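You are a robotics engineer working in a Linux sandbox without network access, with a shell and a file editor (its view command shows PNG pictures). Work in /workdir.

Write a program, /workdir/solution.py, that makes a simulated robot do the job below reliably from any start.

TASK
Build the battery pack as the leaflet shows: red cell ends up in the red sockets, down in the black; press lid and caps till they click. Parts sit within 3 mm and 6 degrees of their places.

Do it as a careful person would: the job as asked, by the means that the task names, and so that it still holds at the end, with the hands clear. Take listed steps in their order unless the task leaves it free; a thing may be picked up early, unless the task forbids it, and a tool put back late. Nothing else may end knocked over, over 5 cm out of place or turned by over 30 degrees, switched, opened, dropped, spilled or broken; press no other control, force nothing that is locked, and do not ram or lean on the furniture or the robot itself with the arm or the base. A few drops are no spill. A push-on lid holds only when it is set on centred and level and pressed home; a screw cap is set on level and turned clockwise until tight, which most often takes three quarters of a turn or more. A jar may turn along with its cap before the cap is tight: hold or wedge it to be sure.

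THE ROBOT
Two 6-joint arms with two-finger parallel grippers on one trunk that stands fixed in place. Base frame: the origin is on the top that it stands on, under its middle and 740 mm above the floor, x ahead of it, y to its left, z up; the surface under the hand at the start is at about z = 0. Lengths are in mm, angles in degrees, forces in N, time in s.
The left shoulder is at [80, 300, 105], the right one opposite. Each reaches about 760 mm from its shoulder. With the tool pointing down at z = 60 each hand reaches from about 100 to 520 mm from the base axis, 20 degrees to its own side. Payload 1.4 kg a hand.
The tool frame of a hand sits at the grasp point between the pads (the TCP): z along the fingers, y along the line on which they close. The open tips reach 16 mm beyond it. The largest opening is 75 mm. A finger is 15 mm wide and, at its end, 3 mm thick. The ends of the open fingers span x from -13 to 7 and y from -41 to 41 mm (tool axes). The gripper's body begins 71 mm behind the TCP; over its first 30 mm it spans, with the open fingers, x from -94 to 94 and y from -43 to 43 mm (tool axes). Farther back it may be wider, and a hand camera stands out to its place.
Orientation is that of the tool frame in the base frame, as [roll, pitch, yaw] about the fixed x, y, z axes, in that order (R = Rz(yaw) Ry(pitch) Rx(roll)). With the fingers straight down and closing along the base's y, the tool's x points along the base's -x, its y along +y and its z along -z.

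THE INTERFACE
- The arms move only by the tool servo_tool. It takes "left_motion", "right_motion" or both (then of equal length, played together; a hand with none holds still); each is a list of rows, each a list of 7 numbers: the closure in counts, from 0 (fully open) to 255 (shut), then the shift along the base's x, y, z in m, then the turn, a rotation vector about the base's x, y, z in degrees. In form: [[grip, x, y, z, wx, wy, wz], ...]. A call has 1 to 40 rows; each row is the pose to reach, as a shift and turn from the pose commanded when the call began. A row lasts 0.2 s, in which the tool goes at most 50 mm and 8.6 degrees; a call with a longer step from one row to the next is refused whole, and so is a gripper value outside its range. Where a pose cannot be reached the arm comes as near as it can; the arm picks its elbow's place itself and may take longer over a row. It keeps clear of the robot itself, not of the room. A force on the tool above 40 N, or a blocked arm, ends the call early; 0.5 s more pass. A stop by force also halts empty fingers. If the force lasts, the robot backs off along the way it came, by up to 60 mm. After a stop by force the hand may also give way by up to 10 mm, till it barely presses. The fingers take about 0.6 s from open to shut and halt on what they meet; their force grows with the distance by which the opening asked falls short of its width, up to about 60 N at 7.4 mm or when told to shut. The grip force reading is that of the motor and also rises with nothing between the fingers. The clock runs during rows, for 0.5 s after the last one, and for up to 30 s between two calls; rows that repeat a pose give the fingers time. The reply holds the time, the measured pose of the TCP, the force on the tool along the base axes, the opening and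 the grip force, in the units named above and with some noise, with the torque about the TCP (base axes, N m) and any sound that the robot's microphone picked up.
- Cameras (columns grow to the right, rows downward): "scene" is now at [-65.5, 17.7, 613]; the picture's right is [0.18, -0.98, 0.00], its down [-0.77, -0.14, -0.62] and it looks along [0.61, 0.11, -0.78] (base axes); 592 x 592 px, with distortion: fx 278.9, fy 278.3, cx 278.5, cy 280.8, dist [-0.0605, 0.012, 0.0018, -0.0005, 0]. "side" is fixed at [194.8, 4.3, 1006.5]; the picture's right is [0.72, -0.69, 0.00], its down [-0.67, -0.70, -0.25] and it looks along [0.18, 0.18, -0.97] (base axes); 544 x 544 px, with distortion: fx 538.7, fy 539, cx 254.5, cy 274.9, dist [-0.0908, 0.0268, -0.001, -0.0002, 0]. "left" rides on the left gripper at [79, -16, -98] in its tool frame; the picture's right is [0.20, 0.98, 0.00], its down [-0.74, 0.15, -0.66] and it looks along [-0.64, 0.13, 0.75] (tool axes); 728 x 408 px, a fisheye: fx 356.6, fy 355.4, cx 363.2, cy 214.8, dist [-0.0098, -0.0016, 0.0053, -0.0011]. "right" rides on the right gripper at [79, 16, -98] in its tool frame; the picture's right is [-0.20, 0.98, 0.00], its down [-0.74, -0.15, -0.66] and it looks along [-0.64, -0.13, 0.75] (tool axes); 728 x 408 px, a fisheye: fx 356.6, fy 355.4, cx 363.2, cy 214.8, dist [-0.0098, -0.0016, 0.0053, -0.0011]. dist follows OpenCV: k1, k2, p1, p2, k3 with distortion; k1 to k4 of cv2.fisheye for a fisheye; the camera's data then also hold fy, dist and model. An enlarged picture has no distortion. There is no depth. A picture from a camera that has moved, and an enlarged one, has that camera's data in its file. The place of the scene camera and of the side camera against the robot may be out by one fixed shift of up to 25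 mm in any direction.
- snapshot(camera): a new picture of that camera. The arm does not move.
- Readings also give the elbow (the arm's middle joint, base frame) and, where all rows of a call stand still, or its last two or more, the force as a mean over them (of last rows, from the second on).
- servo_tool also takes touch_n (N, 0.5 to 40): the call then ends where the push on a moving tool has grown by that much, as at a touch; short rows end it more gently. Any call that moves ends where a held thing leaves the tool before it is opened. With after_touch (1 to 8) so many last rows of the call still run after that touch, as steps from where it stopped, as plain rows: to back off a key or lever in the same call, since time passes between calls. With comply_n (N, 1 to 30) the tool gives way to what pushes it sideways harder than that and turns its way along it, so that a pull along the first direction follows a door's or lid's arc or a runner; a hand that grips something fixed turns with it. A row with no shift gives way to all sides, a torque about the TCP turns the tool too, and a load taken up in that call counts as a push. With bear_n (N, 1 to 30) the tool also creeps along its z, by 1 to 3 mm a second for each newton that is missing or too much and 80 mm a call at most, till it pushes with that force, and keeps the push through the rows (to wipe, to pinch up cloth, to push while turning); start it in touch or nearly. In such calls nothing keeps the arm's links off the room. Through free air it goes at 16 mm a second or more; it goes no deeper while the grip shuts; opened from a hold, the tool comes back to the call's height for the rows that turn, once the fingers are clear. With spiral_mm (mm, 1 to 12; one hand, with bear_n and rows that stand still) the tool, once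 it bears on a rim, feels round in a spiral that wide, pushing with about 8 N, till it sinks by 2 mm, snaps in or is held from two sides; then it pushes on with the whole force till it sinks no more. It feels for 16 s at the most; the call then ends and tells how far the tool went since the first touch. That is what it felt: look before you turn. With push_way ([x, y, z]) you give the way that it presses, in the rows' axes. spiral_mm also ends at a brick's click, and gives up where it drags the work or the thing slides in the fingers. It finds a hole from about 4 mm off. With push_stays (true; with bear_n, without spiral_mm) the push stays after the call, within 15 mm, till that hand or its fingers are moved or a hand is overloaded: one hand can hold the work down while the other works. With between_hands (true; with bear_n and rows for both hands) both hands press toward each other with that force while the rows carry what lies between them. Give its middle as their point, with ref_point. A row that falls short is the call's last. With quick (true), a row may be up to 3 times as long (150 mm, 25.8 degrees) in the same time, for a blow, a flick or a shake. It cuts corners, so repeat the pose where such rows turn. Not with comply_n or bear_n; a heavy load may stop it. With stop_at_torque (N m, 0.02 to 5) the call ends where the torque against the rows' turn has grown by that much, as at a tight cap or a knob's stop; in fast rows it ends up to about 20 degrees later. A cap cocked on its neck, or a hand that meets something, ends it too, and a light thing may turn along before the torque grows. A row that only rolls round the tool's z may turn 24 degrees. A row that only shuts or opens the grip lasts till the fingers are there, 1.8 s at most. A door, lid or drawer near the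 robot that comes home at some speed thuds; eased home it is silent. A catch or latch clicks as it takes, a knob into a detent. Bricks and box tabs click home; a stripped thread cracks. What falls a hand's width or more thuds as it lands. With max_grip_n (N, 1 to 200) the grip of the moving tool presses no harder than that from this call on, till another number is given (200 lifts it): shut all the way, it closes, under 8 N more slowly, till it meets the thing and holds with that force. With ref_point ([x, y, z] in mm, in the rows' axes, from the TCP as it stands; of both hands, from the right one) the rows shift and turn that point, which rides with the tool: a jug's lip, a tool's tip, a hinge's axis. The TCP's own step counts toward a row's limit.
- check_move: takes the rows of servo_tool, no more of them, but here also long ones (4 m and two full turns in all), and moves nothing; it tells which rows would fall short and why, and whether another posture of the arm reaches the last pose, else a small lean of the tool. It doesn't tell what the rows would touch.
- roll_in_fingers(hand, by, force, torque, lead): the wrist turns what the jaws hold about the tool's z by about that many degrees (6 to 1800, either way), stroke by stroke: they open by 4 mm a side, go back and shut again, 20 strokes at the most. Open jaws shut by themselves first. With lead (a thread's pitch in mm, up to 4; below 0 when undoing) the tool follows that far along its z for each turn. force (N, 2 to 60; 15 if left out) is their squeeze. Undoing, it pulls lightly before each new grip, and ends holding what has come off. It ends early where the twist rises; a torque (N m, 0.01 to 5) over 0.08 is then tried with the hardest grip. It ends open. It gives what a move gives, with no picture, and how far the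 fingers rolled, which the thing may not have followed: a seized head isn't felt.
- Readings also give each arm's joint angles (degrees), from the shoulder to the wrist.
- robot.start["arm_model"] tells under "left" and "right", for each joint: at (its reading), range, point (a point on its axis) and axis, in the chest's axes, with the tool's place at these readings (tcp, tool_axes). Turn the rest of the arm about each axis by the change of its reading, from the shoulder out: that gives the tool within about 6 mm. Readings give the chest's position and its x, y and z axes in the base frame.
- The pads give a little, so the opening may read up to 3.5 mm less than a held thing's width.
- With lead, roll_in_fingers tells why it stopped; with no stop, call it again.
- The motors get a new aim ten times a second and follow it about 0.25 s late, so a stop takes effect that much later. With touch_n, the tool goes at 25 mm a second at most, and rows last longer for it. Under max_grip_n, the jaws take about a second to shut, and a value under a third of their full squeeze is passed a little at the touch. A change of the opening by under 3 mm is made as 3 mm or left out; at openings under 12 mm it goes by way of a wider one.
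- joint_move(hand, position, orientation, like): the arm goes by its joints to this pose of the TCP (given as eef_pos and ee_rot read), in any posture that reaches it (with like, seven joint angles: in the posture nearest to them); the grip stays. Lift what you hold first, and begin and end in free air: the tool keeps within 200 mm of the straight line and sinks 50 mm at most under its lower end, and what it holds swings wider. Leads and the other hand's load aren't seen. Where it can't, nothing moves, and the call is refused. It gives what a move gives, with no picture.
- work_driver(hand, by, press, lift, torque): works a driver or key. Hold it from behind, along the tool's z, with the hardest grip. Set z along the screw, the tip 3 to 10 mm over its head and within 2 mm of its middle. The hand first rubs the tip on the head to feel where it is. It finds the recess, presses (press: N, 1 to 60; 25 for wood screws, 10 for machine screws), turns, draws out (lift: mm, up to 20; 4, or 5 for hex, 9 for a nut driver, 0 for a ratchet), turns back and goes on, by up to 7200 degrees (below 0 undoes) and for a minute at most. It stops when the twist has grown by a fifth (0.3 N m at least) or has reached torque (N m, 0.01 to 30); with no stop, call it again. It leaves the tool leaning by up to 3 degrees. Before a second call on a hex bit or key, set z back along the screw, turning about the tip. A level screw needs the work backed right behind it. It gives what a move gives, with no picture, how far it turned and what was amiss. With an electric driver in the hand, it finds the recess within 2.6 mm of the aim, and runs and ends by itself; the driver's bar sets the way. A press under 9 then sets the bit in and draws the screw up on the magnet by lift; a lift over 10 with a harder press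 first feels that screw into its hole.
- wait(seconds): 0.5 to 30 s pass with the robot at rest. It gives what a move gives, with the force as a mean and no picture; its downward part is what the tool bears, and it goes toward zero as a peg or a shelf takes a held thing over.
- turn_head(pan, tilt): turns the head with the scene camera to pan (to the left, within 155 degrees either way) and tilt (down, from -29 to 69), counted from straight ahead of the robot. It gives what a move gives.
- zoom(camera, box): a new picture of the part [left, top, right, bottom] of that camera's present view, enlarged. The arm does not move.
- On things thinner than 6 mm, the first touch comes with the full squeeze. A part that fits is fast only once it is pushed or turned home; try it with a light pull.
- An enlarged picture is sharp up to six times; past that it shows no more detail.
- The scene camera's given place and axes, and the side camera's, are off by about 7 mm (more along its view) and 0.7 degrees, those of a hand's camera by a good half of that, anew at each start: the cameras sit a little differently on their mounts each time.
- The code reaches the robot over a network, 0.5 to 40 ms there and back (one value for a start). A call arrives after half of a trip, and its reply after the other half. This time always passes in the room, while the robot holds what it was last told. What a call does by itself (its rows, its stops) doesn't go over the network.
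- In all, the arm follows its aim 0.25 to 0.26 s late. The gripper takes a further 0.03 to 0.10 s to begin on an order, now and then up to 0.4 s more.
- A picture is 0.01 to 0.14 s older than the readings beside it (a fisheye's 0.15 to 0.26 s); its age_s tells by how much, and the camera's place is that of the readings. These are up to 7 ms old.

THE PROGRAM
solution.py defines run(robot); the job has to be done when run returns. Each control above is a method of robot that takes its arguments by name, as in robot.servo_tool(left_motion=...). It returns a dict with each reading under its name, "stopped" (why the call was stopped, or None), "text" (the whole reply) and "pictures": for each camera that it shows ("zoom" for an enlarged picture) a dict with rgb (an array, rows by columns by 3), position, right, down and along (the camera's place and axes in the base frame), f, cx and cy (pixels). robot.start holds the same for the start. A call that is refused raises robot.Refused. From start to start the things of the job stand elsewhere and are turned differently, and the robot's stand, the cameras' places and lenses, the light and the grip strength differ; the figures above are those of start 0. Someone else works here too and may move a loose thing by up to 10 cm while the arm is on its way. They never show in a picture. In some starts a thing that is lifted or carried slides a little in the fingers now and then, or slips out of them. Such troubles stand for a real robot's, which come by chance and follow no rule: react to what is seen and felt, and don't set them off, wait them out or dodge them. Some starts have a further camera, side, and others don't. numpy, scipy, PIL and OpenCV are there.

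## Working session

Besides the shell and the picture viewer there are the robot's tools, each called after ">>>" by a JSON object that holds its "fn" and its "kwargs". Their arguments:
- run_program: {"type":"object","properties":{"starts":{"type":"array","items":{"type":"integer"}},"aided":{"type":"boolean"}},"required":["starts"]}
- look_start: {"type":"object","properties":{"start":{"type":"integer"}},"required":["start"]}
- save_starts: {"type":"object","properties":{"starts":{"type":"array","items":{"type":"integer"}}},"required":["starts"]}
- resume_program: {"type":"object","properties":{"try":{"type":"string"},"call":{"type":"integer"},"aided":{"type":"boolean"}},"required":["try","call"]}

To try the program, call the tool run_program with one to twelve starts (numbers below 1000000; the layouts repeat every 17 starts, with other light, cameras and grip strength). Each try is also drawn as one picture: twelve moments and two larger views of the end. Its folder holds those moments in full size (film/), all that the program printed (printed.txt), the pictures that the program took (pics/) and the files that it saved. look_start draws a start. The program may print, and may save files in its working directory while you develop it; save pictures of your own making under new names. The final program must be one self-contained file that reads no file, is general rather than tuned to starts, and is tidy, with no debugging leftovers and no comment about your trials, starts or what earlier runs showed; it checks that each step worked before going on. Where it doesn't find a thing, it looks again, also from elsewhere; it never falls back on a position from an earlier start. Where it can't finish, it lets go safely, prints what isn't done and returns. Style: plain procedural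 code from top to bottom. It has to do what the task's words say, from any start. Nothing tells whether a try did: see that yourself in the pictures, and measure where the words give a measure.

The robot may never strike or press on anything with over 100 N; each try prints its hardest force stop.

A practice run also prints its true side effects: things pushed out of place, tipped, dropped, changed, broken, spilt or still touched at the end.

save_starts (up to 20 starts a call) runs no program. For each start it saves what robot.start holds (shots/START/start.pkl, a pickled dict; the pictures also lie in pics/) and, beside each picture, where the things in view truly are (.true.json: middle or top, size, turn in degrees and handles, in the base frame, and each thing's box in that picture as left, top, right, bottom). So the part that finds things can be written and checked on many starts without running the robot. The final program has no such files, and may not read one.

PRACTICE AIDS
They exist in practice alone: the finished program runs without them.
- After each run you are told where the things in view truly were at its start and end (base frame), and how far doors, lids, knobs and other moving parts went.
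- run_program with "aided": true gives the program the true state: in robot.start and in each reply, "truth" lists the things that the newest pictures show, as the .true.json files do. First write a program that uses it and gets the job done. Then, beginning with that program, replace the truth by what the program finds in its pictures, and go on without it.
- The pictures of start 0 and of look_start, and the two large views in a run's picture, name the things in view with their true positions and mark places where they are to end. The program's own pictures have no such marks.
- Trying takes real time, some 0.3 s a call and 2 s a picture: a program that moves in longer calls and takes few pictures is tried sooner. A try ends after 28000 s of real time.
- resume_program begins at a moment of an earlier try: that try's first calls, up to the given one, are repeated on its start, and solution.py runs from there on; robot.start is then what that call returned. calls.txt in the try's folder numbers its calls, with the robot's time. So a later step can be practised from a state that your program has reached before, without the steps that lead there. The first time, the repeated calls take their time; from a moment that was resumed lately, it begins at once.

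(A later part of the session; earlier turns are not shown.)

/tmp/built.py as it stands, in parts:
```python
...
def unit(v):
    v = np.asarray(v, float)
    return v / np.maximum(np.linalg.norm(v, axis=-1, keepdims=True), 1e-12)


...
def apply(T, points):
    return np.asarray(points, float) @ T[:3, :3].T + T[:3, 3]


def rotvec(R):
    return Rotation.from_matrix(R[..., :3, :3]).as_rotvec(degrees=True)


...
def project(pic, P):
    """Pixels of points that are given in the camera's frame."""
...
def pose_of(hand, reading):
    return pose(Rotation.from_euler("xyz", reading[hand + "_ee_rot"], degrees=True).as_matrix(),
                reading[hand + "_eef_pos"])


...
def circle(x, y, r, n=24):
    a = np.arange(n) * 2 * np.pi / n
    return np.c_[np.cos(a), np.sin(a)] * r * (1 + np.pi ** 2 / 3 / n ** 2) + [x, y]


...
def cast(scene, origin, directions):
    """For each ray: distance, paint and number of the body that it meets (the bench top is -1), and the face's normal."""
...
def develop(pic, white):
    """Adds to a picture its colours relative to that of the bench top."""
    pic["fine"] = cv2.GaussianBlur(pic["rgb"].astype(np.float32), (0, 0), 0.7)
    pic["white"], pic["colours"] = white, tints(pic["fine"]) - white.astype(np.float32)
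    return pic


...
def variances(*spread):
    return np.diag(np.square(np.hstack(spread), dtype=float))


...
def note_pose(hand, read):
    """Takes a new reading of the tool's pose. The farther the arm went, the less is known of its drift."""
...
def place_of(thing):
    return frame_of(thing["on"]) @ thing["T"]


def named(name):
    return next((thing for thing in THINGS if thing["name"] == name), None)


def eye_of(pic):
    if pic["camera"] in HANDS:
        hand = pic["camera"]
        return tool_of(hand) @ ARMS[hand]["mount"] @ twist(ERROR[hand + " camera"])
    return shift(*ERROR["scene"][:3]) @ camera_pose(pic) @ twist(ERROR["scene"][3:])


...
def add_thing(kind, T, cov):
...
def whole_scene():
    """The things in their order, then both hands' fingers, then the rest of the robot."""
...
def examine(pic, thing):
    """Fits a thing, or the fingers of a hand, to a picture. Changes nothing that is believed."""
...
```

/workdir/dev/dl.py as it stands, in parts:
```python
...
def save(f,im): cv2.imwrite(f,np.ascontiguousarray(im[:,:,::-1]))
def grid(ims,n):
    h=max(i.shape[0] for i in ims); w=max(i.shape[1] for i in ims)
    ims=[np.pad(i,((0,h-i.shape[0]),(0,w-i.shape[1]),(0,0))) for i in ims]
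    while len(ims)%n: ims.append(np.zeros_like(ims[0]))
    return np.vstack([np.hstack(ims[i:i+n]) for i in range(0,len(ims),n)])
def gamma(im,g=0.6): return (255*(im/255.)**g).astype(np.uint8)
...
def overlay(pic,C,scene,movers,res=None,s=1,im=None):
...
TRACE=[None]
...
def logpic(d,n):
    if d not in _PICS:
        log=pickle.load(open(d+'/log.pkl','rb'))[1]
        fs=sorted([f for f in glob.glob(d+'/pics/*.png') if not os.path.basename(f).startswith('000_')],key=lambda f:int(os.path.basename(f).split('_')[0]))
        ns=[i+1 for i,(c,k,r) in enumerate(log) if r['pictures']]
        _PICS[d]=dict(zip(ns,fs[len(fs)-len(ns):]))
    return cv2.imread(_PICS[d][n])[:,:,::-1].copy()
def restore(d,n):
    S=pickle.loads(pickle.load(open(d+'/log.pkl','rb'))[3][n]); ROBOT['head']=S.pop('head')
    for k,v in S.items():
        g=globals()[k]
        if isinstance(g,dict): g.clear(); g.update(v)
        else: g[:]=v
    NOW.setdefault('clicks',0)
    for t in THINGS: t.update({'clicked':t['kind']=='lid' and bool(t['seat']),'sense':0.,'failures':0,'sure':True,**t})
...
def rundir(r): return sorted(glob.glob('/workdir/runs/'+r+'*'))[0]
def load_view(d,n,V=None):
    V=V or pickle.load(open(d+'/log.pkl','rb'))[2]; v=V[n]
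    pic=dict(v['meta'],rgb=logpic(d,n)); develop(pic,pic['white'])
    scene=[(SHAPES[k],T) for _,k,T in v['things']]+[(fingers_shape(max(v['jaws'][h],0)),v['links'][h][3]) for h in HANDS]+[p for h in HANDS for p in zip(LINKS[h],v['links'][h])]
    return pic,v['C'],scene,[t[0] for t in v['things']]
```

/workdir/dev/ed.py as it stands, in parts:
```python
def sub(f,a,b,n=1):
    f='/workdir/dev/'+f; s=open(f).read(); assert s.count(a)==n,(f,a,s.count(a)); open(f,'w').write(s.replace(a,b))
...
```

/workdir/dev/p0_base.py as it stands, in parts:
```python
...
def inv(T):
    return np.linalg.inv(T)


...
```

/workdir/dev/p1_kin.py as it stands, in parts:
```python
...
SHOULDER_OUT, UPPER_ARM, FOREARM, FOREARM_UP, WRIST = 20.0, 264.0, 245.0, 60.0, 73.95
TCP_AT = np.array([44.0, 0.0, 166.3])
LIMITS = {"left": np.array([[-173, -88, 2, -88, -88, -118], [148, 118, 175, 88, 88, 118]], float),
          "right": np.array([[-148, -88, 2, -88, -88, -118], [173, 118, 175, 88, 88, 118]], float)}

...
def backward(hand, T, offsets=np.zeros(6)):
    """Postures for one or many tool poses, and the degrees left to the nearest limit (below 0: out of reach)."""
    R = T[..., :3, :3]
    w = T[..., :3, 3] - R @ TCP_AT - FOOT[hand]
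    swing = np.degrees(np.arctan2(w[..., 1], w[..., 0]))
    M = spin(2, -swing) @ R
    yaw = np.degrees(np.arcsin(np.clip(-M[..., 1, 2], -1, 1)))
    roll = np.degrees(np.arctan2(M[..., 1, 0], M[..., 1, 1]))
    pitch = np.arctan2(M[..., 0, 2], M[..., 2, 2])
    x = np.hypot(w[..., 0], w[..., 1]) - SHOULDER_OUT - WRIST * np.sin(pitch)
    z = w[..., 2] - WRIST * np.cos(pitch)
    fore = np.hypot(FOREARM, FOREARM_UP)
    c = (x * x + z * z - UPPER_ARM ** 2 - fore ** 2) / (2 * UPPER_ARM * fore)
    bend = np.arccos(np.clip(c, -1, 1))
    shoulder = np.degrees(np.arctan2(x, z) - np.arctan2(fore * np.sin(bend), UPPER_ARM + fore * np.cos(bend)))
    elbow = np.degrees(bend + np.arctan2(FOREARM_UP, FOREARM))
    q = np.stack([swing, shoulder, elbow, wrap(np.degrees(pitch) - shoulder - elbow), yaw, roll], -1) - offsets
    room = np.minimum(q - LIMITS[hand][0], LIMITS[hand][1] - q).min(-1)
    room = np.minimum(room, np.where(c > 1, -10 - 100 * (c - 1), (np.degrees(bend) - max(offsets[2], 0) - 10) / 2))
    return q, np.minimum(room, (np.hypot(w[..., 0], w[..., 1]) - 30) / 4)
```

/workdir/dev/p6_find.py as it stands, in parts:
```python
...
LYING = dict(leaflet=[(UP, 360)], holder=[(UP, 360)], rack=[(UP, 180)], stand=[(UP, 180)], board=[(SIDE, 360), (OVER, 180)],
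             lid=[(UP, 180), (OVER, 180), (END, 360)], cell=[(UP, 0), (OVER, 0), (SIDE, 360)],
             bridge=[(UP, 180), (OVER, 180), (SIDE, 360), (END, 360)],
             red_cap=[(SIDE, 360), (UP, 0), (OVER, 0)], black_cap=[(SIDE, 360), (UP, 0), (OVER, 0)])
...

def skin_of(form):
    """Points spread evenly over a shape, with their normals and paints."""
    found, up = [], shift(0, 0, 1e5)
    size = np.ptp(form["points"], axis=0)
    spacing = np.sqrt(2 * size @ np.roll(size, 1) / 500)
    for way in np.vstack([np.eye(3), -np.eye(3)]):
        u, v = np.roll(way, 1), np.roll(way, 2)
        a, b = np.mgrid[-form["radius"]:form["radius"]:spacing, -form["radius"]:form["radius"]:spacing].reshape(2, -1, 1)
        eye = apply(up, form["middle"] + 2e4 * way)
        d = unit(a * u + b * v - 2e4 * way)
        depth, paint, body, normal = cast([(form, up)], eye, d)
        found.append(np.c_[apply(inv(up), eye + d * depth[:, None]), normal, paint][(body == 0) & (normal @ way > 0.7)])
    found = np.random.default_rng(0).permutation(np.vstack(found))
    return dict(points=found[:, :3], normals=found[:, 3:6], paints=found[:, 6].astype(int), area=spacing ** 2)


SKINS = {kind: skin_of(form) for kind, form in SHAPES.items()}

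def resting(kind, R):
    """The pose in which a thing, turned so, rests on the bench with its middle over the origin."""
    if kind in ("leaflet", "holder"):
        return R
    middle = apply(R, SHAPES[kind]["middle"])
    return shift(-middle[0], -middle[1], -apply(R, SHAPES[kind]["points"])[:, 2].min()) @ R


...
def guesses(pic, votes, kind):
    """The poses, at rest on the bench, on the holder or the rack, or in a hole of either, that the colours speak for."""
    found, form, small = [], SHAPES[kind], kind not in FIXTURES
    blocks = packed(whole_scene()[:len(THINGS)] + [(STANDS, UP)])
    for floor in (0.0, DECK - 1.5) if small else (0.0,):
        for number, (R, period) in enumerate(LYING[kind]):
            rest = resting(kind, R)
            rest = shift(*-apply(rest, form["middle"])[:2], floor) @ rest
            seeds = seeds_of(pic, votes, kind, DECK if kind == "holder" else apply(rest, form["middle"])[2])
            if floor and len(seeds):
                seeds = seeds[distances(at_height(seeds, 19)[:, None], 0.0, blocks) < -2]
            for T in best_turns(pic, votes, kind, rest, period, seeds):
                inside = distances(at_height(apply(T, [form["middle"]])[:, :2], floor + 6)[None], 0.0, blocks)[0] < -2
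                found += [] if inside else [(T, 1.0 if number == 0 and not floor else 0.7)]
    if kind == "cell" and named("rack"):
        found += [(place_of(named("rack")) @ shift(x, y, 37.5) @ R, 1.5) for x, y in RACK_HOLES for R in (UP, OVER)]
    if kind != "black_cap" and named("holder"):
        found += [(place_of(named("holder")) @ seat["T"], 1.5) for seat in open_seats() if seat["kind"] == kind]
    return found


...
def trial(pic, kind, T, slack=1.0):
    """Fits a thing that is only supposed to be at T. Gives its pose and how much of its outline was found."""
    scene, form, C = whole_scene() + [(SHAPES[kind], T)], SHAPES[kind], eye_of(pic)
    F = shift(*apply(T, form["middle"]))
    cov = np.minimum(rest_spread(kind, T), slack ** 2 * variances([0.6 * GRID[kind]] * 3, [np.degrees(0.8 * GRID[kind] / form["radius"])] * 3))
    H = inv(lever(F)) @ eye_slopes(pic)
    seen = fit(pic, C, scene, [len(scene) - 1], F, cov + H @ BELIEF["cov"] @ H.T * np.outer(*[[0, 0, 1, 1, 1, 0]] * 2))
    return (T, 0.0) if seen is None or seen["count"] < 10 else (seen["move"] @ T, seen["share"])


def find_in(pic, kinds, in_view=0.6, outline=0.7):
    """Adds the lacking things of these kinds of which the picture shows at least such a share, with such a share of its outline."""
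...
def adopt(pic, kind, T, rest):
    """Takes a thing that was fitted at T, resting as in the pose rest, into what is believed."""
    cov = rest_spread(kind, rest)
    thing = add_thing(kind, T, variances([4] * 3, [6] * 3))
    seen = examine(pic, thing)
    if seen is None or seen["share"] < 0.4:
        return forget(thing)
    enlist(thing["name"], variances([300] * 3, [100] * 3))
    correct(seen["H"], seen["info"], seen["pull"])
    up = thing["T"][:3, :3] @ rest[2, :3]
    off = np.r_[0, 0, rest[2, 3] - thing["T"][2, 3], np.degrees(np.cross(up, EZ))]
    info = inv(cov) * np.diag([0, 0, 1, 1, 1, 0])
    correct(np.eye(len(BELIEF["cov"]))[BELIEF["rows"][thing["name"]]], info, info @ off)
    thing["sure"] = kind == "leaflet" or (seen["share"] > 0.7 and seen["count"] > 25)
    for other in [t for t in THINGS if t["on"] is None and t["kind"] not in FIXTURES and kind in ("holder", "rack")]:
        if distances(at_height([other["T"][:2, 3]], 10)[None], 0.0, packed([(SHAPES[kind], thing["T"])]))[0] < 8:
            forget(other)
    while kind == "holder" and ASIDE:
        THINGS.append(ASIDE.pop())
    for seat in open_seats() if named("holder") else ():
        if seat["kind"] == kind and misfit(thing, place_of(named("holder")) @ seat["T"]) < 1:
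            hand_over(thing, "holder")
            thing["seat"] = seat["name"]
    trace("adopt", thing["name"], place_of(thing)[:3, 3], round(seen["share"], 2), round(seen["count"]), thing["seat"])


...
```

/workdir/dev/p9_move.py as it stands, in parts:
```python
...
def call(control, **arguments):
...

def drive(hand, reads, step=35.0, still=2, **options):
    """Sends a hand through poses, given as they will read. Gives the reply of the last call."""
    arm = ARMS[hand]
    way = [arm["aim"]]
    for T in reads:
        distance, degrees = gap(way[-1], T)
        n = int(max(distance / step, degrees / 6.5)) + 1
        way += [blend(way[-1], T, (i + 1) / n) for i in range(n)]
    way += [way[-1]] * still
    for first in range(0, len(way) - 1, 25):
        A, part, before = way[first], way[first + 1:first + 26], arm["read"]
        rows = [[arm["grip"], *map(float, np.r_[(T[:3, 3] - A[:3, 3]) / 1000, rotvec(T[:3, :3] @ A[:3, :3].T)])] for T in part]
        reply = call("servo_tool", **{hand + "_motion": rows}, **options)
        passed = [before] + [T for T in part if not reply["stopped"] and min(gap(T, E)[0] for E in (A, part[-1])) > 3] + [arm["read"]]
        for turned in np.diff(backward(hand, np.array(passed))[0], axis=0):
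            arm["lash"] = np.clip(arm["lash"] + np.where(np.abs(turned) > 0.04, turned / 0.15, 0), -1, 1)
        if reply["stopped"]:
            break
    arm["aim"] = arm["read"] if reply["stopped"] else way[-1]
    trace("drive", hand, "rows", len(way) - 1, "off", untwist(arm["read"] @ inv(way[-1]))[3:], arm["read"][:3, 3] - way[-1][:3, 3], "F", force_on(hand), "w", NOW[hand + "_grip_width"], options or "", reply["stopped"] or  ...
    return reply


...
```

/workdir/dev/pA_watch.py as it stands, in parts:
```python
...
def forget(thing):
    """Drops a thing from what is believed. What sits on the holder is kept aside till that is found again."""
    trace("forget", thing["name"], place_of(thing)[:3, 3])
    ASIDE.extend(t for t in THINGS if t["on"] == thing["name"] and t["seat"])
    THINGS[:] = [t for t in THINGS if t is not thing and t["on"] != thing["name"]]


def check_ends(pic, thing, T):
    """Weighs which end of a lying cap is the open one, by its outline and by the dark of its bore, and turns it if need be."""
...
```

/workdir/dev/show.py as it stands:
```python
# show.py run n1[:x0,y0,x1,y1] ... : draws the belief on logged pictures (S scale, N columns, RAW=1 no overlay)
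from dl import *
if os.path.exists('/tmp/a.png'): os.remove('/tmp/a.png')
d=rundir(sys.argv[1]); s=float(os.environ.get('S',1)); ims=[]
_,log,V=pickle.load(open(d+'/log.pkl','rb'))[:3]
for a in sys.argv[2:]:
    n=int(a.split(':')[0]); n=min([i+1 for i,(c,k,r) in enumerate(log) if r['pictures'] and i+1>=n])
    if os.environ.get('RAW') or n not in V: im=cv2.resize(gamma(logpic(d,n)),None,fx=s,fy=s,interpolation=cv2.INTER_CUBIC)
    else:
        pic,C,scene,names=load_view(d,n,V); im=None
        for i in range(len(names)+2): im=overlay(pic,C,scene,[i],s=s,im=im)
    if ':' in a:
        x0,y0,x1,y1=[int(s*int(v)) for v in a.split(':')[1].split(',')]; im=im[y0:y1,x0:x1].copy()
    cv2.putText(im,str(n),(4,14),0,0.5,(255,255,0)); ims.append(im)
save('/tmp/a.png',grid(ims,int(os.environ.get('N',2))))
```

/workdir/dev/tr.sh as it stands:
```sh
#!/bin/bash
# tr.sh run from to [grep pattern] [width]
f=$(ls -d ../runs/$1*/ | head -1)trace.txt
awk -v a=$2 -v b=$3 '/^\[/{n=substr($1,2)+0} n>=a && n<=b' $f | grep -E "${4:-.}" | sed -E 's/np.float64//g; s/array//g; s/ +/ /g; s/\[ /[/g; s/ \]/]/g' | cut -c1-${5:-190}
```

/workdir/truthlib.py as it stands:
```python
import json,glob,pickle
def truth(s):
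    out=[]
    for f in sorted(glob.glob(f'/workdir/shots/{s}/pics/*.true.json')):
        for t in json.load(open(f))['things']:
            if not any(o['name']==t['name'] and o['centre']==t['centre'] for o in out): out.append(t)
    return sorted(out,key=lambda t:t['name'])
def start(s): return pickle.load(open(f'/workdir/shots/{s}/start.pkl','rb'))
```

```bash
cd /workdir/dev; ./tr.sh 025_start75 520 572 'MOVE|sight board|again board|TRUTH .*board|picture' 150 | cut -c1-140; S=1.3 N=1 OMP_NUM_THREADS=1 python show.py 025_start75 556 567
```

```text
 TRUTH board err [-1.2 -0.7 -0.3] true [327.0, 0.0, 51.0] tilt 0
[526] picture right None [5.12 0.04 0.19]
[526] again board 0.42 4 ((0.42), ([2.2 , -0.39, -0.36, -0.27, 2.2 , 1.89]))
[526] sight board share 0.42 count 296 surprise 4 spread 1.9 [2.13 -0.39 -0.33 -0.28 1.78 1.54]
 TRUTH board err [-1.3 -0. 0.1] true [329.0, -1.0, 33.0] tilt 6
[526] MOVE left board stand [331.62 -6.57 5.09] -> board at (108, 0) [474.58 63.08 6.91] tilt 21 20 grasp [-6.92 0. 47.4]
[532] picture left None [5.11 0.11 0.27]
[532] again board 0.49 17 ((0.52), ([-0.61, 0.32, -0.65, -0.31, -4.84, -1.93]))
[532] sight board share 0.49 count 308 surprise 17 spread 1.3 [-0.87 0.32 -1.09 -0.4 -3.11 -1.68]
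[534] picture left None [5.11 0.11 0.27]
[534] again board 0.52 5 ((0.53), ([0.02, -0.07, 0.19, -0.22, -2.89, -1.02]))
[534] sight board share 0.52 count 334 surprise 5 spread 1.0 [-0.08 -0.02 -0.18 -0.13 -1.41 -0.61]
[536] picture left None [5.11 0.11 0.26]
[536] again board 0.52 2 ((0.52), ([-0.49, 0.07, 0.72, 0.03, -2.42, -0.26]))
[536] sight board share 0.52 count 361 surprise 2 spread 0.9 [-0.54 0.08 0.36 -0.08 -0.84 -0.18]
 TRUTH board err [-0.3 0.6 -0.3] true [329.0, -1.0, 33.0] tilt 6
[543] MOVE left board left [331. -7.61 26.89] -> board at (108, 0) [474.53 63.05 6.92] tilt 25 20 grasp [-9.13 0. 48.42]
[546] picture left None [5.11 0.11 0.27]
[546] again board 0.47 26 ((0.49), ([1.68, -0.08, 1.25, 0.04, -2.36, -0.09]))
[546] sight board share 0.47 count 418 surprise 26 spread 1.1 [1.86 -0.05 1.12 0. -2.1 -0.06]
[551] picture left None [5.11 0.11 0.27]
[551] again board 0.3 1 ((0.3), ([0.95, 0. , 0.07, 0.07, -1.31, 0.17]))
[551] sight board share 0.30 count 205 surprise 1 spread 1.0 [0.39 0.04 0.04 0.13 0.06 0.23]
[551] again board 0.3 1 ((0.31), ([0.95, 0. , 0.07, 0.06, -1.32, 0.15]))
[551] sight board share 0.30 count 205 surprise 1 spread 1.0 [0.38 0.04 0.05 0.13 0.06 0.2]
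[552] picture scene [314.2 185.54 414.2 285.54] [5.01 0.16 0.32]
[552] again board 0.51 3 ((0.87), ([3.63, 2.1 , -1.27, -0.12, -0.58, -7.86]))
[552] sight board share 0.87 count 42 surprise 6 spread 3.4 [3.63 2.1 -1.27 -0.12 -0.58 -7.86]
[554] picture left None [5.11 0.11 0.27]
[554] again board 0.2 15 ((0.33), ([-1.69, -0.94, -0.6 , 0.25, 0.17, 8.07]))
[554] sight board share 0.20 count 139 surprise 15 spread 3.0 [-0.03 -0.66 -1.27 -1.86 -0.57 1.41]
[554] again board 0.19 15 ((0.33), ([-1.68, -0.94, -0.61, 0.24, 0.22, 8.04]))
[554] sight board share 0.19 count 139 surprise 15 spread 3.0 [-0.15 -0.65 -1.19 -1.89 -0.63 1.55]
[555] picture scene [313.61 186.57 413.61 286.57] [5.01 0.16 0.32]
[555] again board 0.53 0 ((0.94), ([0.63, 2.74, -3.14, -0.34, 0.59, -0.1]))
[555] sight board share 0.94 count 35 surprise 0 spread 4.4 [0.63 2.74 -3.14 -0.34 0.59 -0.1]
 TRUTH board err [2.3 -3.3 -1.8] true [468.0, 71.0, 59.0] tilt 0
[565] picture left None [5.11 0.11 0.27]
[565] again board 0.34 6 ((0.33), ([-2.72, -1.63, 0.69, 0.34, -0.86, 8.02]))
[565] sight board share 0.34 count 155 surprise 6 spread 4.3 [-2.74 -1.63 0.7 0.35 -0.83 8.02]
[565] again board 0.33 5 ((0.33), ([-2.71, -1.62, 0.71, 0.35, -0.89, 7.99]))
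[565] sight board share 0.33 count 157 surprise 5 spread 4.3 [-2.77 -1.62 0.73 0.36 -0.87 7.96]
[566] picture scene [313.72 186.62 413.72 286.62] [5.01 0.16 0.32]
[566] again board 0.53 0 ((0.85), ([3.46, 3.13, -3.13, -0.99, 0.42, -7.5]))
[566] sight board share 0.85 count 45 surprise 3 spread 5.4 [3.46 3.13 -3.13 -0.99 0.42 -7.5]
 TRUTH board err [4.3 -6.7 -2.2] true [467.0, 74.0, 59.0] tilt 1
```

View /tmp/a.png

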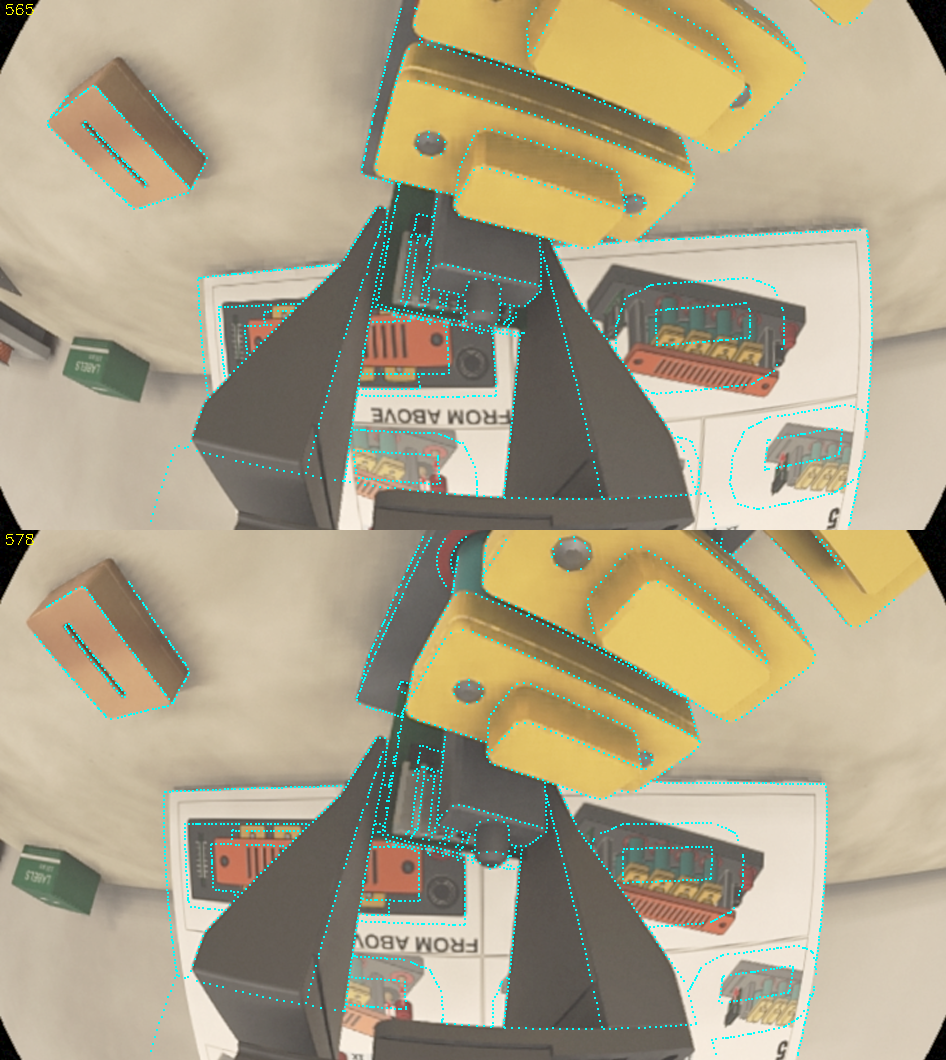

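```bash
cd /workdir/dev; ./tr.sh 025_start74 505 660 'guess holder|sight holder|again holder|absent\? holder|forget|adopt|survey|peeked' 190 | cut -c1-170 | awk 'NR<8 || NR>22' | head -50;  ./tr.sh 025_start74 505 660 'TRUTH' 2000 | grep -oE "holder err [^|]*" | uniq | head
```

```text
[557] again holder 0.0 0 ((0.0), ([0., -0., 0., 0., 0., -0.]))
[557] sight holder share 0.00 count 148 surprise 0 spread 0.8 [0. 0. 0. 0. 0. 0.]
[562] again holder 0.0 0 ((0.0), ([-0., 0., 0., 0., 0., 0.]))
[562] sight holder share 0.00 count 151 surprise 0 spread 0.8 [0. 0. 0. 0. 0. 0.]
[589] again holder 0.0 0 ((0.02), ([19.48, 4.54, 0.12, -0.02, -0. , 17.3]))
[589] sight holder share 0.00 count 104 surprise 0 spread 1.1 [0. -0. 0. -0. -0. 0.]
[589] again holder 0.0 0 ((0.02), ([19.45, 5.89, 0.14, -0.02, 0. , 16.42]))
[601] sight holder share 0.03 count 208 surprise 15 spread 0.8 [-0.07 0.67 1. -0.02 -0.02 0.08]
[601] again holder 0.03 14 ((0.02), ([1.22, 5.3 , 0.05, 0. , -0. , 0.33]))
[601] sight holder share 0.03 count 224 surprise 14 spread 0.8 [-0.1 0.66 0.95 -0.04 -0.02 0.08]
[611] again holder 0.03 1 ((0.16), ([19.58, 5.45, 0.15, -0.01, 0.01, -5.43]))
[611] sight holder share 0.03 count 78 surprise 1 spread 1.1 [0.26 -0.59 0.27 -0.01 0. 0.]
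[611] again holder 0.04 2 ((0.1), ([23.09, -5.17, 0.14, -0.01, 0.02, 1.51]))
[611] sight holder share 0.04 count 77 surprise 2 spread 0.9 [0.2 -0.68 0.37 0.03 0.05 0.07]
[612] again holder 0.0 0 ((0.0), ([0.51, 0.14, 0. , -0. , -0. , 0.2]))
[612] sight holder share 0.00 count 268 surprise 0 spread 0.8 [-0. 0. 0. -0. -0. 0.]
[612] again holder 0.0 0 ((0.0), ([0.5 , 0.13, 0. , -0. , -0. , 0.19]))
[612] sight holder share 0.00 count 268 surprise 0 spread 0.8 [-0. 0. 0. -0. -0. 0.]
[615] again holder 0.0 0 ((0.01), ([-6.91, -0. , -0.05, 0. , 0.01, -0.67]))
[615] sight holder share 0.00 count 334 surprise 0 spread 1.5 [-0. 0. 0. -0. 0. -0.]
[615] absent? holder 0.0 0.93
[615] again holder 0.0 0 ((0.01), ([-1.86, 7.85, 0.01, -0. , -0.01, 12.76]))
[615] sight holder share 0.00 count 342 surprise 0 spread 1.1 [0. 0. 0. 0. 0. 0.]
[615] absent? holder 0.0 0.93
[615] forget holder [368.31 26.11 0.09]
[617] guess holder [299.77 489.06 0.05] area [9811.64 9148.68 9136.11] edges [0.04 0.07 0.02] colour [0.89 0.68 0.84] shown [0.75 0.9 0.7]
[617] guess holder [296.93 456.86 0.09] area [8881.96] edges [0.05] colour [0.92] shown [0.65]
[618] guess holder [365.49 -114.98 0.05] area [4406.07 3929.53] edges [0.04 0.1] colour [0.25 0.31] shown [1. 1.]
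[618] guess holder [244.03 -127.38 -0.08] area [2653.88] edges [0.1] colour [0.08] shown [0.62]
[618] adopt lid [399.58 -172.97 10.03] 0.51 227 None
[619] guess holder [279.59 472.15 0.01] area [10250.03 9882.26] edges [0.01 0.01] colour [0.69 0.75] shown [0.9 0.88]
[619] guess holder [272.19 424.78 0.01] area [9606.61] edges [0.01] colour [0.86] shown [0.68]
[619] guess holder [245.69 484.51 0.01] area [8403.89] edges [0.] colour [0.59] shown [0.81]
[625] guess holder [275.24 459.27 -0.02] area [11478.77 10364.95 10024.47] edges [0.01 0.01 0.02] colour [0.74 0.73 0.9] shown [0.95 0.95 0.73]
[627] guess holder [340.41 -103.99 0.01] area [4190.27] edges [0.04] colour [0.15] shown [1.]
[627] guess holder [243.95 -127.44 -0.07] area [2630.38] edges [0.09] colour [0.06] shown [0.62]
[627] guess holder [283.01 467.8 0.03] area [10137.43 10127.99] edges [0.02 0.01] colour [0.77 0.74] shown [0.88 0.89]
[627] guess holder [278.29 424.58 -0.02] area [9528.46] edges [0.01] colour [0.91] shown [0.67]
[627] guess holder [229. 472.96 -0.01] area [8112.43] edges [0.01] colour [0.54] shown [0.76]
[627] adopt board [604.9 50.18 6.99] 0.61 389 None
[627] guess holder [291.49 474.18 0.03] area [5116.62 4864.58] edges [0.03 0.01] colour [0.87 0.68] shown [0.44 0.51]
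[627] guess holder [272.5 435.3 0.05] area [4981.74] edges [0.06] colour [0.89] shown [0.42]
[627] guess holder [275.46 429.55 -0.02] area [4915.52] edges [0.03] colour [0.64] shown [0.38]
[627] guess holder [274.67 459.91 0.01] area [11563.58 10368.65 9829.9] edges [0.01 0.01 0.02] colour [0.75 0.73 0.88] shown [0.95 0.95 0.73]
[627] guess holder [278.56 449.31 0.03] area [8969.23] edges [0.01] colour [0.87] shown [0.58]
[627] guess holder [269.69 401.63 0.05] area [3981.91 3883.03 3040.22] edges [0.1 0.1 0.03] colour [0.86 0.88 0.59] shown [0.31 0.32 0.35]
[627] guess holder [161.55 383.5 0.03] area [2394.62] edges [0.02] colour [0.27] shown [0.37]
[629] guess holder [299.1 459.31 0.] area [9751.41 9710.44 9514.28] edges [0.04 0.05 0.04] colour [0.79 0.64 0.86] shown [0.79 0.92 0.75]
[629] guess holder [254.14 479.81 -0.] area [7125.87] edges [0.05] colour [0.51] shown [0.8]
[630] guess holder [365.88 -103.97 -0.08] area [7368.66 5503.83 4581.08] edges [0.06 0.09 0.04] colour [0.49 0.35 0.27] shown [0.9 0.92 0.91]
```

```bash
cd /workdir/dev; cat ed.py; cp -r /workdir/dev /tmp/dev_bak_1; python - <<'E'
from ed import *
# 1. stretch margin in mm
sub('p1_kin.py','''    room = np.minimum(room, np.where(c > 1, -10 - 100 * (c - 1), (np.degrees(bend) - max(offsets[2], 0) - 10) / 2))
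''','''    slack = (UPPER_ARM + fore) * (1 - np.cos(np.maximum(bend - np.radians(max(offsets[2], 0)), 0) / 2))
    room = np.minimum(room, np.where(c > 1, -10 - 100 * (c - 1), (slack - STRETCH_MARGIN) / 2))
''')
sub('p1_kin.py','''TCP_AT = np.array([44.0, 0.0, 166.3])
''','''TCP_AT = np.array([44.0, 0.0, 166.3])
STRETCH_MARGIN = 5.0
''')
# 2. a row out of reach ends a call
sub('p9_move.py','''        reply = call("servo_tool", **{hand + "_motion": rows}, **options)
''','''        reply = call("servo_tool", **{hand + "_motion": rows}, **options)
        reply["stopped"] = reply["stopped"] or "out of reach" in reply["text"]
''')
E
grep -n "def cast" -A32 p3_fit.py | head -60
```

```text
def sub(f,a,b,n=1):
    f='/workdir/dev/'+f; s=open(f).read(); assert s.count(a)==n,(f,a,s.count(a)); open(f,'w').write(s.replace(a,b))
def func(f,name,new):
    """replace a top-level function"""
    import re
    f='/workdir/dev/'+f; s=open(f).read(); m=re.search(r'^def '+name+r'\(.*?(?=^\S|\Z)',s[0:],re.S|re.M)
    i=m.start(); j=s.index('\n',i)
    while j<len(s) and (s[j+1:j+2] in (' ','\n')): j=s.find('\n',j+1) if s.find('\n',j+1)>=0 else len(s)
    body=new.strip('\n')
    open(f,'w').write(s[:i]+(body+'\n\n\n' if body else '')+s[j+1:] if j+1<len(s) else s[:i]+body+'\n')
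49:def cast(scene, origin, directions):
50-    """For each ray: distance, paint and number of the body that it meets (the bench top is -1), and the face's normal."""
51-    down = directions[:, 2] < -1e-3
52-    depth = np.where(down, -origin[2] / np.where(down, directions[:, 2], -1), 1e5)
53-    paint = np.where(down, PAINT["table"], PAINT["any"])
54-    body = np.full(len(depth), -1)
55-    normal = np.tile(EZ, (len(depth), 1))
56-    for number, (form, T) in enumerate(scene):
57-        o, all_d = (origin - T[:3, 3]) @ T[:3, :3], directions @ T[:3, :3]
58-        c = form["middle"] - o
59-        near = np.flatnonzero(c @ c - np.maximum(all_d @ c, 0) ** 2 < form["radius"] ** 2)
60-        if not len(near):
61-            continue
62-        d = all_d[near]
63-        for s in form["solids"]:
64-            c = s["middle"] - o
65-            k = np.flatnonzero(c @ c - np.maximum(d @ c, 0) ** 2 < s["radius"] ** 2)
66-            if not len(k):
67-                continue
68-            slope = d[k] @ s["faces"][:, :3].T
69-            t = -(s["faces"][:, :3] @ o + s["faces"][:, 3]) / np.where(np.abs(slope) < 1e-9, 1e-9, slope)
70-            enter = np.where(slope < 0, t, -np.inf)
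71-            face = enter.argmax(1)
72-            first, k = enter.max(1), near[k]
73-            hit = (first <= np.where(slope >= 0, t, np.inf).min(1)) & (first > 0) & (first < depth[k])
74-            k = k[hit]
75-            depth[k], paint[k], body[k] = first[hit], s["paint"], number
76-            normal[k] = s["faces"][face[hit], :3] @ T[:3, :3].T
77-    return depth, paint, body, normal
78-
79-
80-def develop(pic, white):
81-    """Adds to a picture its colours relative to that of the bench top."""
```

```bash
cd /workdir/dev; python - <<'E'
from ed import *
sub('p9_move.py','''        reply = call("servo_tool", **{hand + "_motion": rows}, **options)
        reply["stopped"] = reply["stopped"] or "out of reach" in reply["text"]
''','''        reply = servo(hand, rows, options)
''')
sub('p9_move.py','''        rows = [[arm["grip"], *map(float, np.r_[(T[:3, 3] - A[:3, 3]) / 1000, rotvec(T[:3, :3] @ A[:3, :3].T)])] for T in part]
''','''        rows = [np.r_[T[:3, 3] - A[:3, 3], rotvec(T[:3, :3] @ A[:3, :3].T)] for T in part]
''')
sub('p9_move.py','''def drive(hand,''','''def servo(hand, rows, options):
    """Plays rows of shifts (mm) and turns. A row that is out of reach counts as a stop, and a stretched arm is drawn in a little."""
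    rows = [[ARMS[hand]["grip"], *map(float, row * [1e-3, 1e-3, 1e-3, 1, 1, 1])] for row in rows]
    reply = call("servo_tool", **{hand + "_motion": rows}, **options)
    if "out of reach" not in reply["text"]:
        return reply
    if "stretched" in reply["text"]:
        x, y = 0.006 * unit(FOOT[hand][:2] - ARMS[hand]["read"][:2, 3])
        reply = call("servo_tool", **{hand + "_motion": [[ARMS[hand]["grip"], float(x), float(y), 0, 0, 0, 0]] * 3})
    return dict(reply, stopped="out of reach")


def drive(hand,''')

# composite holder
sub('p6_find.py','''def skin_of(form):
    """Points spread evenly over a shape, with their normals and paints."""
''','''def with_riders(kind, T):
    """A lost thing at a pose, and all that was seated on it."""
    return [(SHAPES[kind], T)] + [(SHAPES[thing["kind"]], T @ thing["T"]) for thing in ASIDE if thing["on"] == kind]


def skin_of(kind):
    """Points spread evenly over a thing, with their normals and paints."""
    form = SHAPES[kind]
''')
sub('p6_find.py','cast([(form, up)], eye, d)','cast(with_riders(kind, up), eye, d)')
sub('p6_find.py','[(body == 0) & (normal @ way > 0.7)]','[(body >= 0) & (normal @ way > 0.7)]')
sub('p6_find.py','SKINS = {kind: skin_of(form) for kind, form in SHAPES.items()}','SKINS = {kind: skin_of(kind) for kind in SHAPES}')
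sub('p6_find.py','''    scene, form, C = whole_scene() + [(SHAPES[kind], T)], SHAPES[kind], eye_of(pic)
''','''    scene, parts, form, C = whole_scene(), with_riders(kind, T), SHAPES[kind], eye_of(pic)
''')
sub('p6_find.py','''    seen = fit(pic, C, scene, [len(scene) - 1], F, cov + H @ BELIEF["cov"] @ H.T * np.outer(*[[0, 0, 1, 1, 1, 0]] * 2))
''','''    cov += H @ BELIEF["cov"] @ H.T * np.outer(*[[0, 0, 1, 1, 1, 0]] * 2)
    seen = fit(pic, C, scene + parts, [len(scene) + i for i in range(len(parts))], F, cov)
''')
sub('p6_find.py','''    thing = add_thing(kind, T, variances([4] * 3, [6] * 3))
    seen = examine(pic, thing)
''','''    thing = add_thing(kind, T, variances([4] * 3, [6] * 3))
    if kind == "holder":
        THINGS.extend(ASIDE)
        ASIDE.clear()
        SKINS[kind] = skin_of(kind)
    seen = examine(pic, thing)
''')
sub('p6_find.py','''    while kind == "holder" and ASIDE:
        THINGS.append(ASIDE.pop())
''','')
sub('pA_watch.py','''    THINGS[:] = [t for t in THINGS if t is not thing and t["on"] != thing["name"]]
''','''    THINGS[:] = [t for t in THINGS if t is not thing and t["on"] != thing["name"]]
    if thing["kind"] == "holder":
        SKINS["holder"] = skin_of("holder")
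''')
# no standing cells on the deck
sub('p6_find.py','''        for number, (R, period) in enumerate(LYING[kind]):
            rest = resting(kind, R)
''','''        for number, (R, period) in enumerate(LYING[kind][2:] if floor and kind == "cell" else LYING[kind]):
            rest = resting(kind, R)
''')
E
cat > t29.py <<'E'
# re-find the loaded holder in logged pictures
from dl import *
import dl,time
d=rundir(sys.argv[1]); L=pickle.load(open(d+'/log.pkl','rb')); V=L[2]
TRACE[0]=sys.stdout
for n in map(int,sys.argv[3:]):
    restore(d,int(sys.argv[2])); 
    if named('holder'): print('was',place_of(named('holder'))[:3,3]); forget(named('holder'))
    else: SKINS['holder']=skin_of('holder')
    pic=dict(V[n]['meta'],rgb=logpic(d,n)); develop(pic,pic['white'])
    r=next(r for c,k,r in L[1][n-1::-1] if 'left_eef_pos' in r); NOW.update(r)
    for h in HANDS: note_pose(h,pose_of(h,r))
    print('picture',n,pic['camera'],len(ASIDE)); t=time.time()
    find_in(pic,['holder']); print(round(time.time()-t,1))
E
OMP_NUM_THREADS=1 python - <<'E'
import pickle,glob
L=pickle.load(open(glob.glob('/workdir/runs/025_start74')[0]+'/log.pkl','rb')); print([k for k in L[3] if k>560]); print([(k,v['meta']['camera'],v['meta']['step']) for k,v in L[2].items() if 612<k<680])
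E
```

```text
[572, 587, 615, 681, 747, 814, 883, 950]
[(615, 'left', 4), (618, 'scene', 3), (619, 'scene', 3), (620, 'scene', 3), (621, 'scene', 3), (622, 'scene', 3), (623, 'scene', 3), (624, 'scene', 3), (625, 'scene', 3), (626, 'scene', 3), (627, 'scene', 3), (617, 'scene', 2), (630, 'scene', 3), (631, 'scene', 3), (632, 'scene', 3), (633, 'scene', 3), (634, 'scene', 3), (635, 'scene', 3), (636, 'scene', 3), (637, 'scene', 3), (629, 'scene', 2), (640, 'scene', 3), (641, 'scene', 3), (642, 'scene', 3), (643, 'scene', 3), (644, 'scene', 3), (645, 'scene', 3), (646, 'scene', 3), (639, 'scene', 2), (648, 'left', 4), (650, 'left', 4), (654, 'right', 4), (656, 'right', 4), (658, 'right', 4), (660, 'right', 4), (662, 'right', 4), (667, 'left', 4), (669, 'left', 4), (673, 'right', 4), (675, 'right', 4), (677, 'right', 4), (679, 'right', 4)]
```

```bash
cd /workdir/dev; OMP_NUM_THREADS=1 python t29.py 025_start74 615 617 618 627 629 630 639 656 658 660 2>&1 | cut -c1-170 | grep -vE "\[(2[0-9][0-9]|1[0-9][0-9])\.[0-9]* +(3|4)[0-9][0-9]"
```

```text
picture 617 scene 12
[0] guess holder [ 366.82 -117.8     0.03] area [11372.94 10286.71] edges [0.58 0.74] colour [0.63 0.7 ] shown [1. 1.]
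[0] adopt holder [ 366.78 -117.9     0.01] 0.72 113 None
1.2
picture 618 scene 12
[0] guess holder [ 365.53 -118.87    0.03] area [11194.43  9907.5   8546.43] edges [0.7  0.34 0.86] colour [0.71 0.7  0.71] shown [1.   1.   0.98]
[0] adopt holder [ 365.51 -118.84    0.03] 0.69 328 None
0.7
picture 627 scene 12
0.2
picture 629 scene 12
[0] guess holder [ 360.46 -122.9     0.08] area [10567.62  9303.06  7523.79] edges [0.7  0.46 0.22] colour [0.69 0.64 0.36] shown [1. 1. 1.]
[0] adopt holder [ 360.53 -122.97    0.01] 0.68 159 None
1.0
picture 630 scene 12
[0] guess holder [ 360.28 -123.85    0.18] area [11575.09 10860.75  6567.32] edges [0.34 0.67 0.56] colour [0.71 0.71 0.74] shown [0.94 0.93 0.85]
[0] adopt holder [ 360.21 -123.87    0.02] 0.68 329 None
0.9
picture 639 scene 12
[0] guess holder [ 374.08 -118.93    0.05] area [7698.14 6989.61 4926.02] edges [0.52 0.62 0.47] colour [0.53 0.6  0.63] shown [1. 1. 1.]
[0] adopt holder [ 374.06 -119.1     0.01] 0.65 142 None
0.9
picture 656 right 12
0.1
picture 658 right 12
[0] guess holder [ 364.53 -118.08    0.01] area [5125.3  2779.33] edges [0.71 0.19] colour [0.53 0.25] shown [0.68 0.72]
[0] adopt holder [ 364.54 -118.33    0.02] 0.7 222 None
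0.5
picture 660 right 12
[0] guess holder [ 364.64 -118.16   -0.06] area [5081.01 3442.52] edges [0.82 0.07] colour [0.65 0.23] shown [0.9  0.87]
[0] adopt holder [ 364.7  -118.14    0.  ] 0.81 341 None
0.5
```

```bash
cd /workdir/dev; sed -i "s/find_in(pic,\['holder'\]); print(round(time.time()-t,1))/find_in(pic,['holder']); print('YAW',named('holder') and round(yaw_of(named('holder')['T'])),[t['yaw'] for r in L[1][n-1:n] for t in r[2].get('truth',[]) if t['name']=='cell holder'])/" t29.py; OMP_NUM_THREADS=1 python t29.py 025_start74 615 617 618 629 630 639 658 660 2>&1 | grep YAW
```

```text
YAW 4 [5.0]
YAW 4 [5.0]
YAW 4 [5.0]
YAW 4 [5.0]
YAW 4 [5.0]
YAW 4 [5.0]
YAW 4 [5.0]
```

```bash
cd /workdir/dev; ./tr.sh 025_start83 795 822 'black_cap|picture' 150 | cut -c1-130; cat > t30.py <<'E'
# t30.py run name n... : crops round a thing, raw and with the belief
from dl import *
d=rundir(sys.argv[1]); _,log,V=pickle.load(open(d+'/log.pkl','rb'))[:3]; ims=[]
for n in map(int,sys.argv[3:]):
    n=min(k for k in V if k>=n)
    pic,C,scene,names=load_view(d,n,V); i=names.index(sys.argv[2]); T=scene[i][1]; P=apply(inv(C)@T,scene[i][0]['middle'])
    u=project(pic,P); h=int(1.5*scene[i][0]['radius']*pic['f']/np.linalg.norm(P)); s=max(1,int(110/h))
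    for im in (cv2.resize(gamma(pic['rgb'],0.5),None,fx=s,fy=s,interpolation=cv2.INTER_CUBIC),overlay(pic,C,scene,[i],s=s)):
        if len(ims)%2:
            o=(project(pic,apply(inv(C)@T,[0,0,-11]))*s).astype(int); cv2.circle(im,tuple(map(int,o)),3,(255,0,255),-1)
        im=np.pad(im,((h*s,h*s),(h*s,h*s),(0,0))); x,y=(u*s).astype(int); im=cv2.resize(im[y:y+2*h*s,x:x+2*h*s],(220,220)); cv2.putText(im,str(n),(4,14),0,0.5,(255,255,0)); ims.append(im)
save('/tmp/a.png',grid(ims,6))
E
OMP_NUM_THREADS=1 python t30.py 025_start83 black_cap 617 801 812 814 816 836 883 1059 1068
```

```text
[796] before lowering black_cap [1.6 1.21 1.1 0.99 0.93 6.26]
[801] picture right None [5.2 0.07 0.25]
[801] sight black_cap share 0.80 count 51 surprise 9 spread 3.0 [0.19 0.55 3.99 0.79 -1.48 -0.]
[801] capsense black_cap -0.15 0.36
[801] after release black_cap True 0.21
[804] picture right None [5.2 0.07 0.25]
[808] picture left None [5.15 0.08 0.26]
[808] plan black_cap rounds 2 moves 1 cost 4.7 [1.8, 2.8]
[808] MOVE left black_cap None [209.36 -104.19 9.08] -> black cap at (-107, 18) [358.98 266.93 36.9] tilt 39 50 grasp [9.58 0. 11.
[812] picture left None [5.15 0.08 0.26]
[812] sight black_cap share 0.89 count 39 surprise 11 spread 2.6 [-2.02 0.65 1.62 0.1 -3.43 0.]
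[812] capsense black_cap 0.34 0.69
[814] picture left None [5.14 0.08 0.26]
[814] sight black_cap share 0.84 count 36 surprise 1 spread 2.1 [0.2 0.02 0.48 0.16 -0.81 0.]
[814] capsense black_cap 0.03 0.43
[816] picture left None [5.14 0.08 0.26]
[816] sight black_cap share 0.86 count 38 surprise 6 spread 1.8 [0.42 0.58 1.2 -0.36 -1.17 -0.]
[816] capsense black_cap -0.03 0.3
[816] before touching black_cap
```

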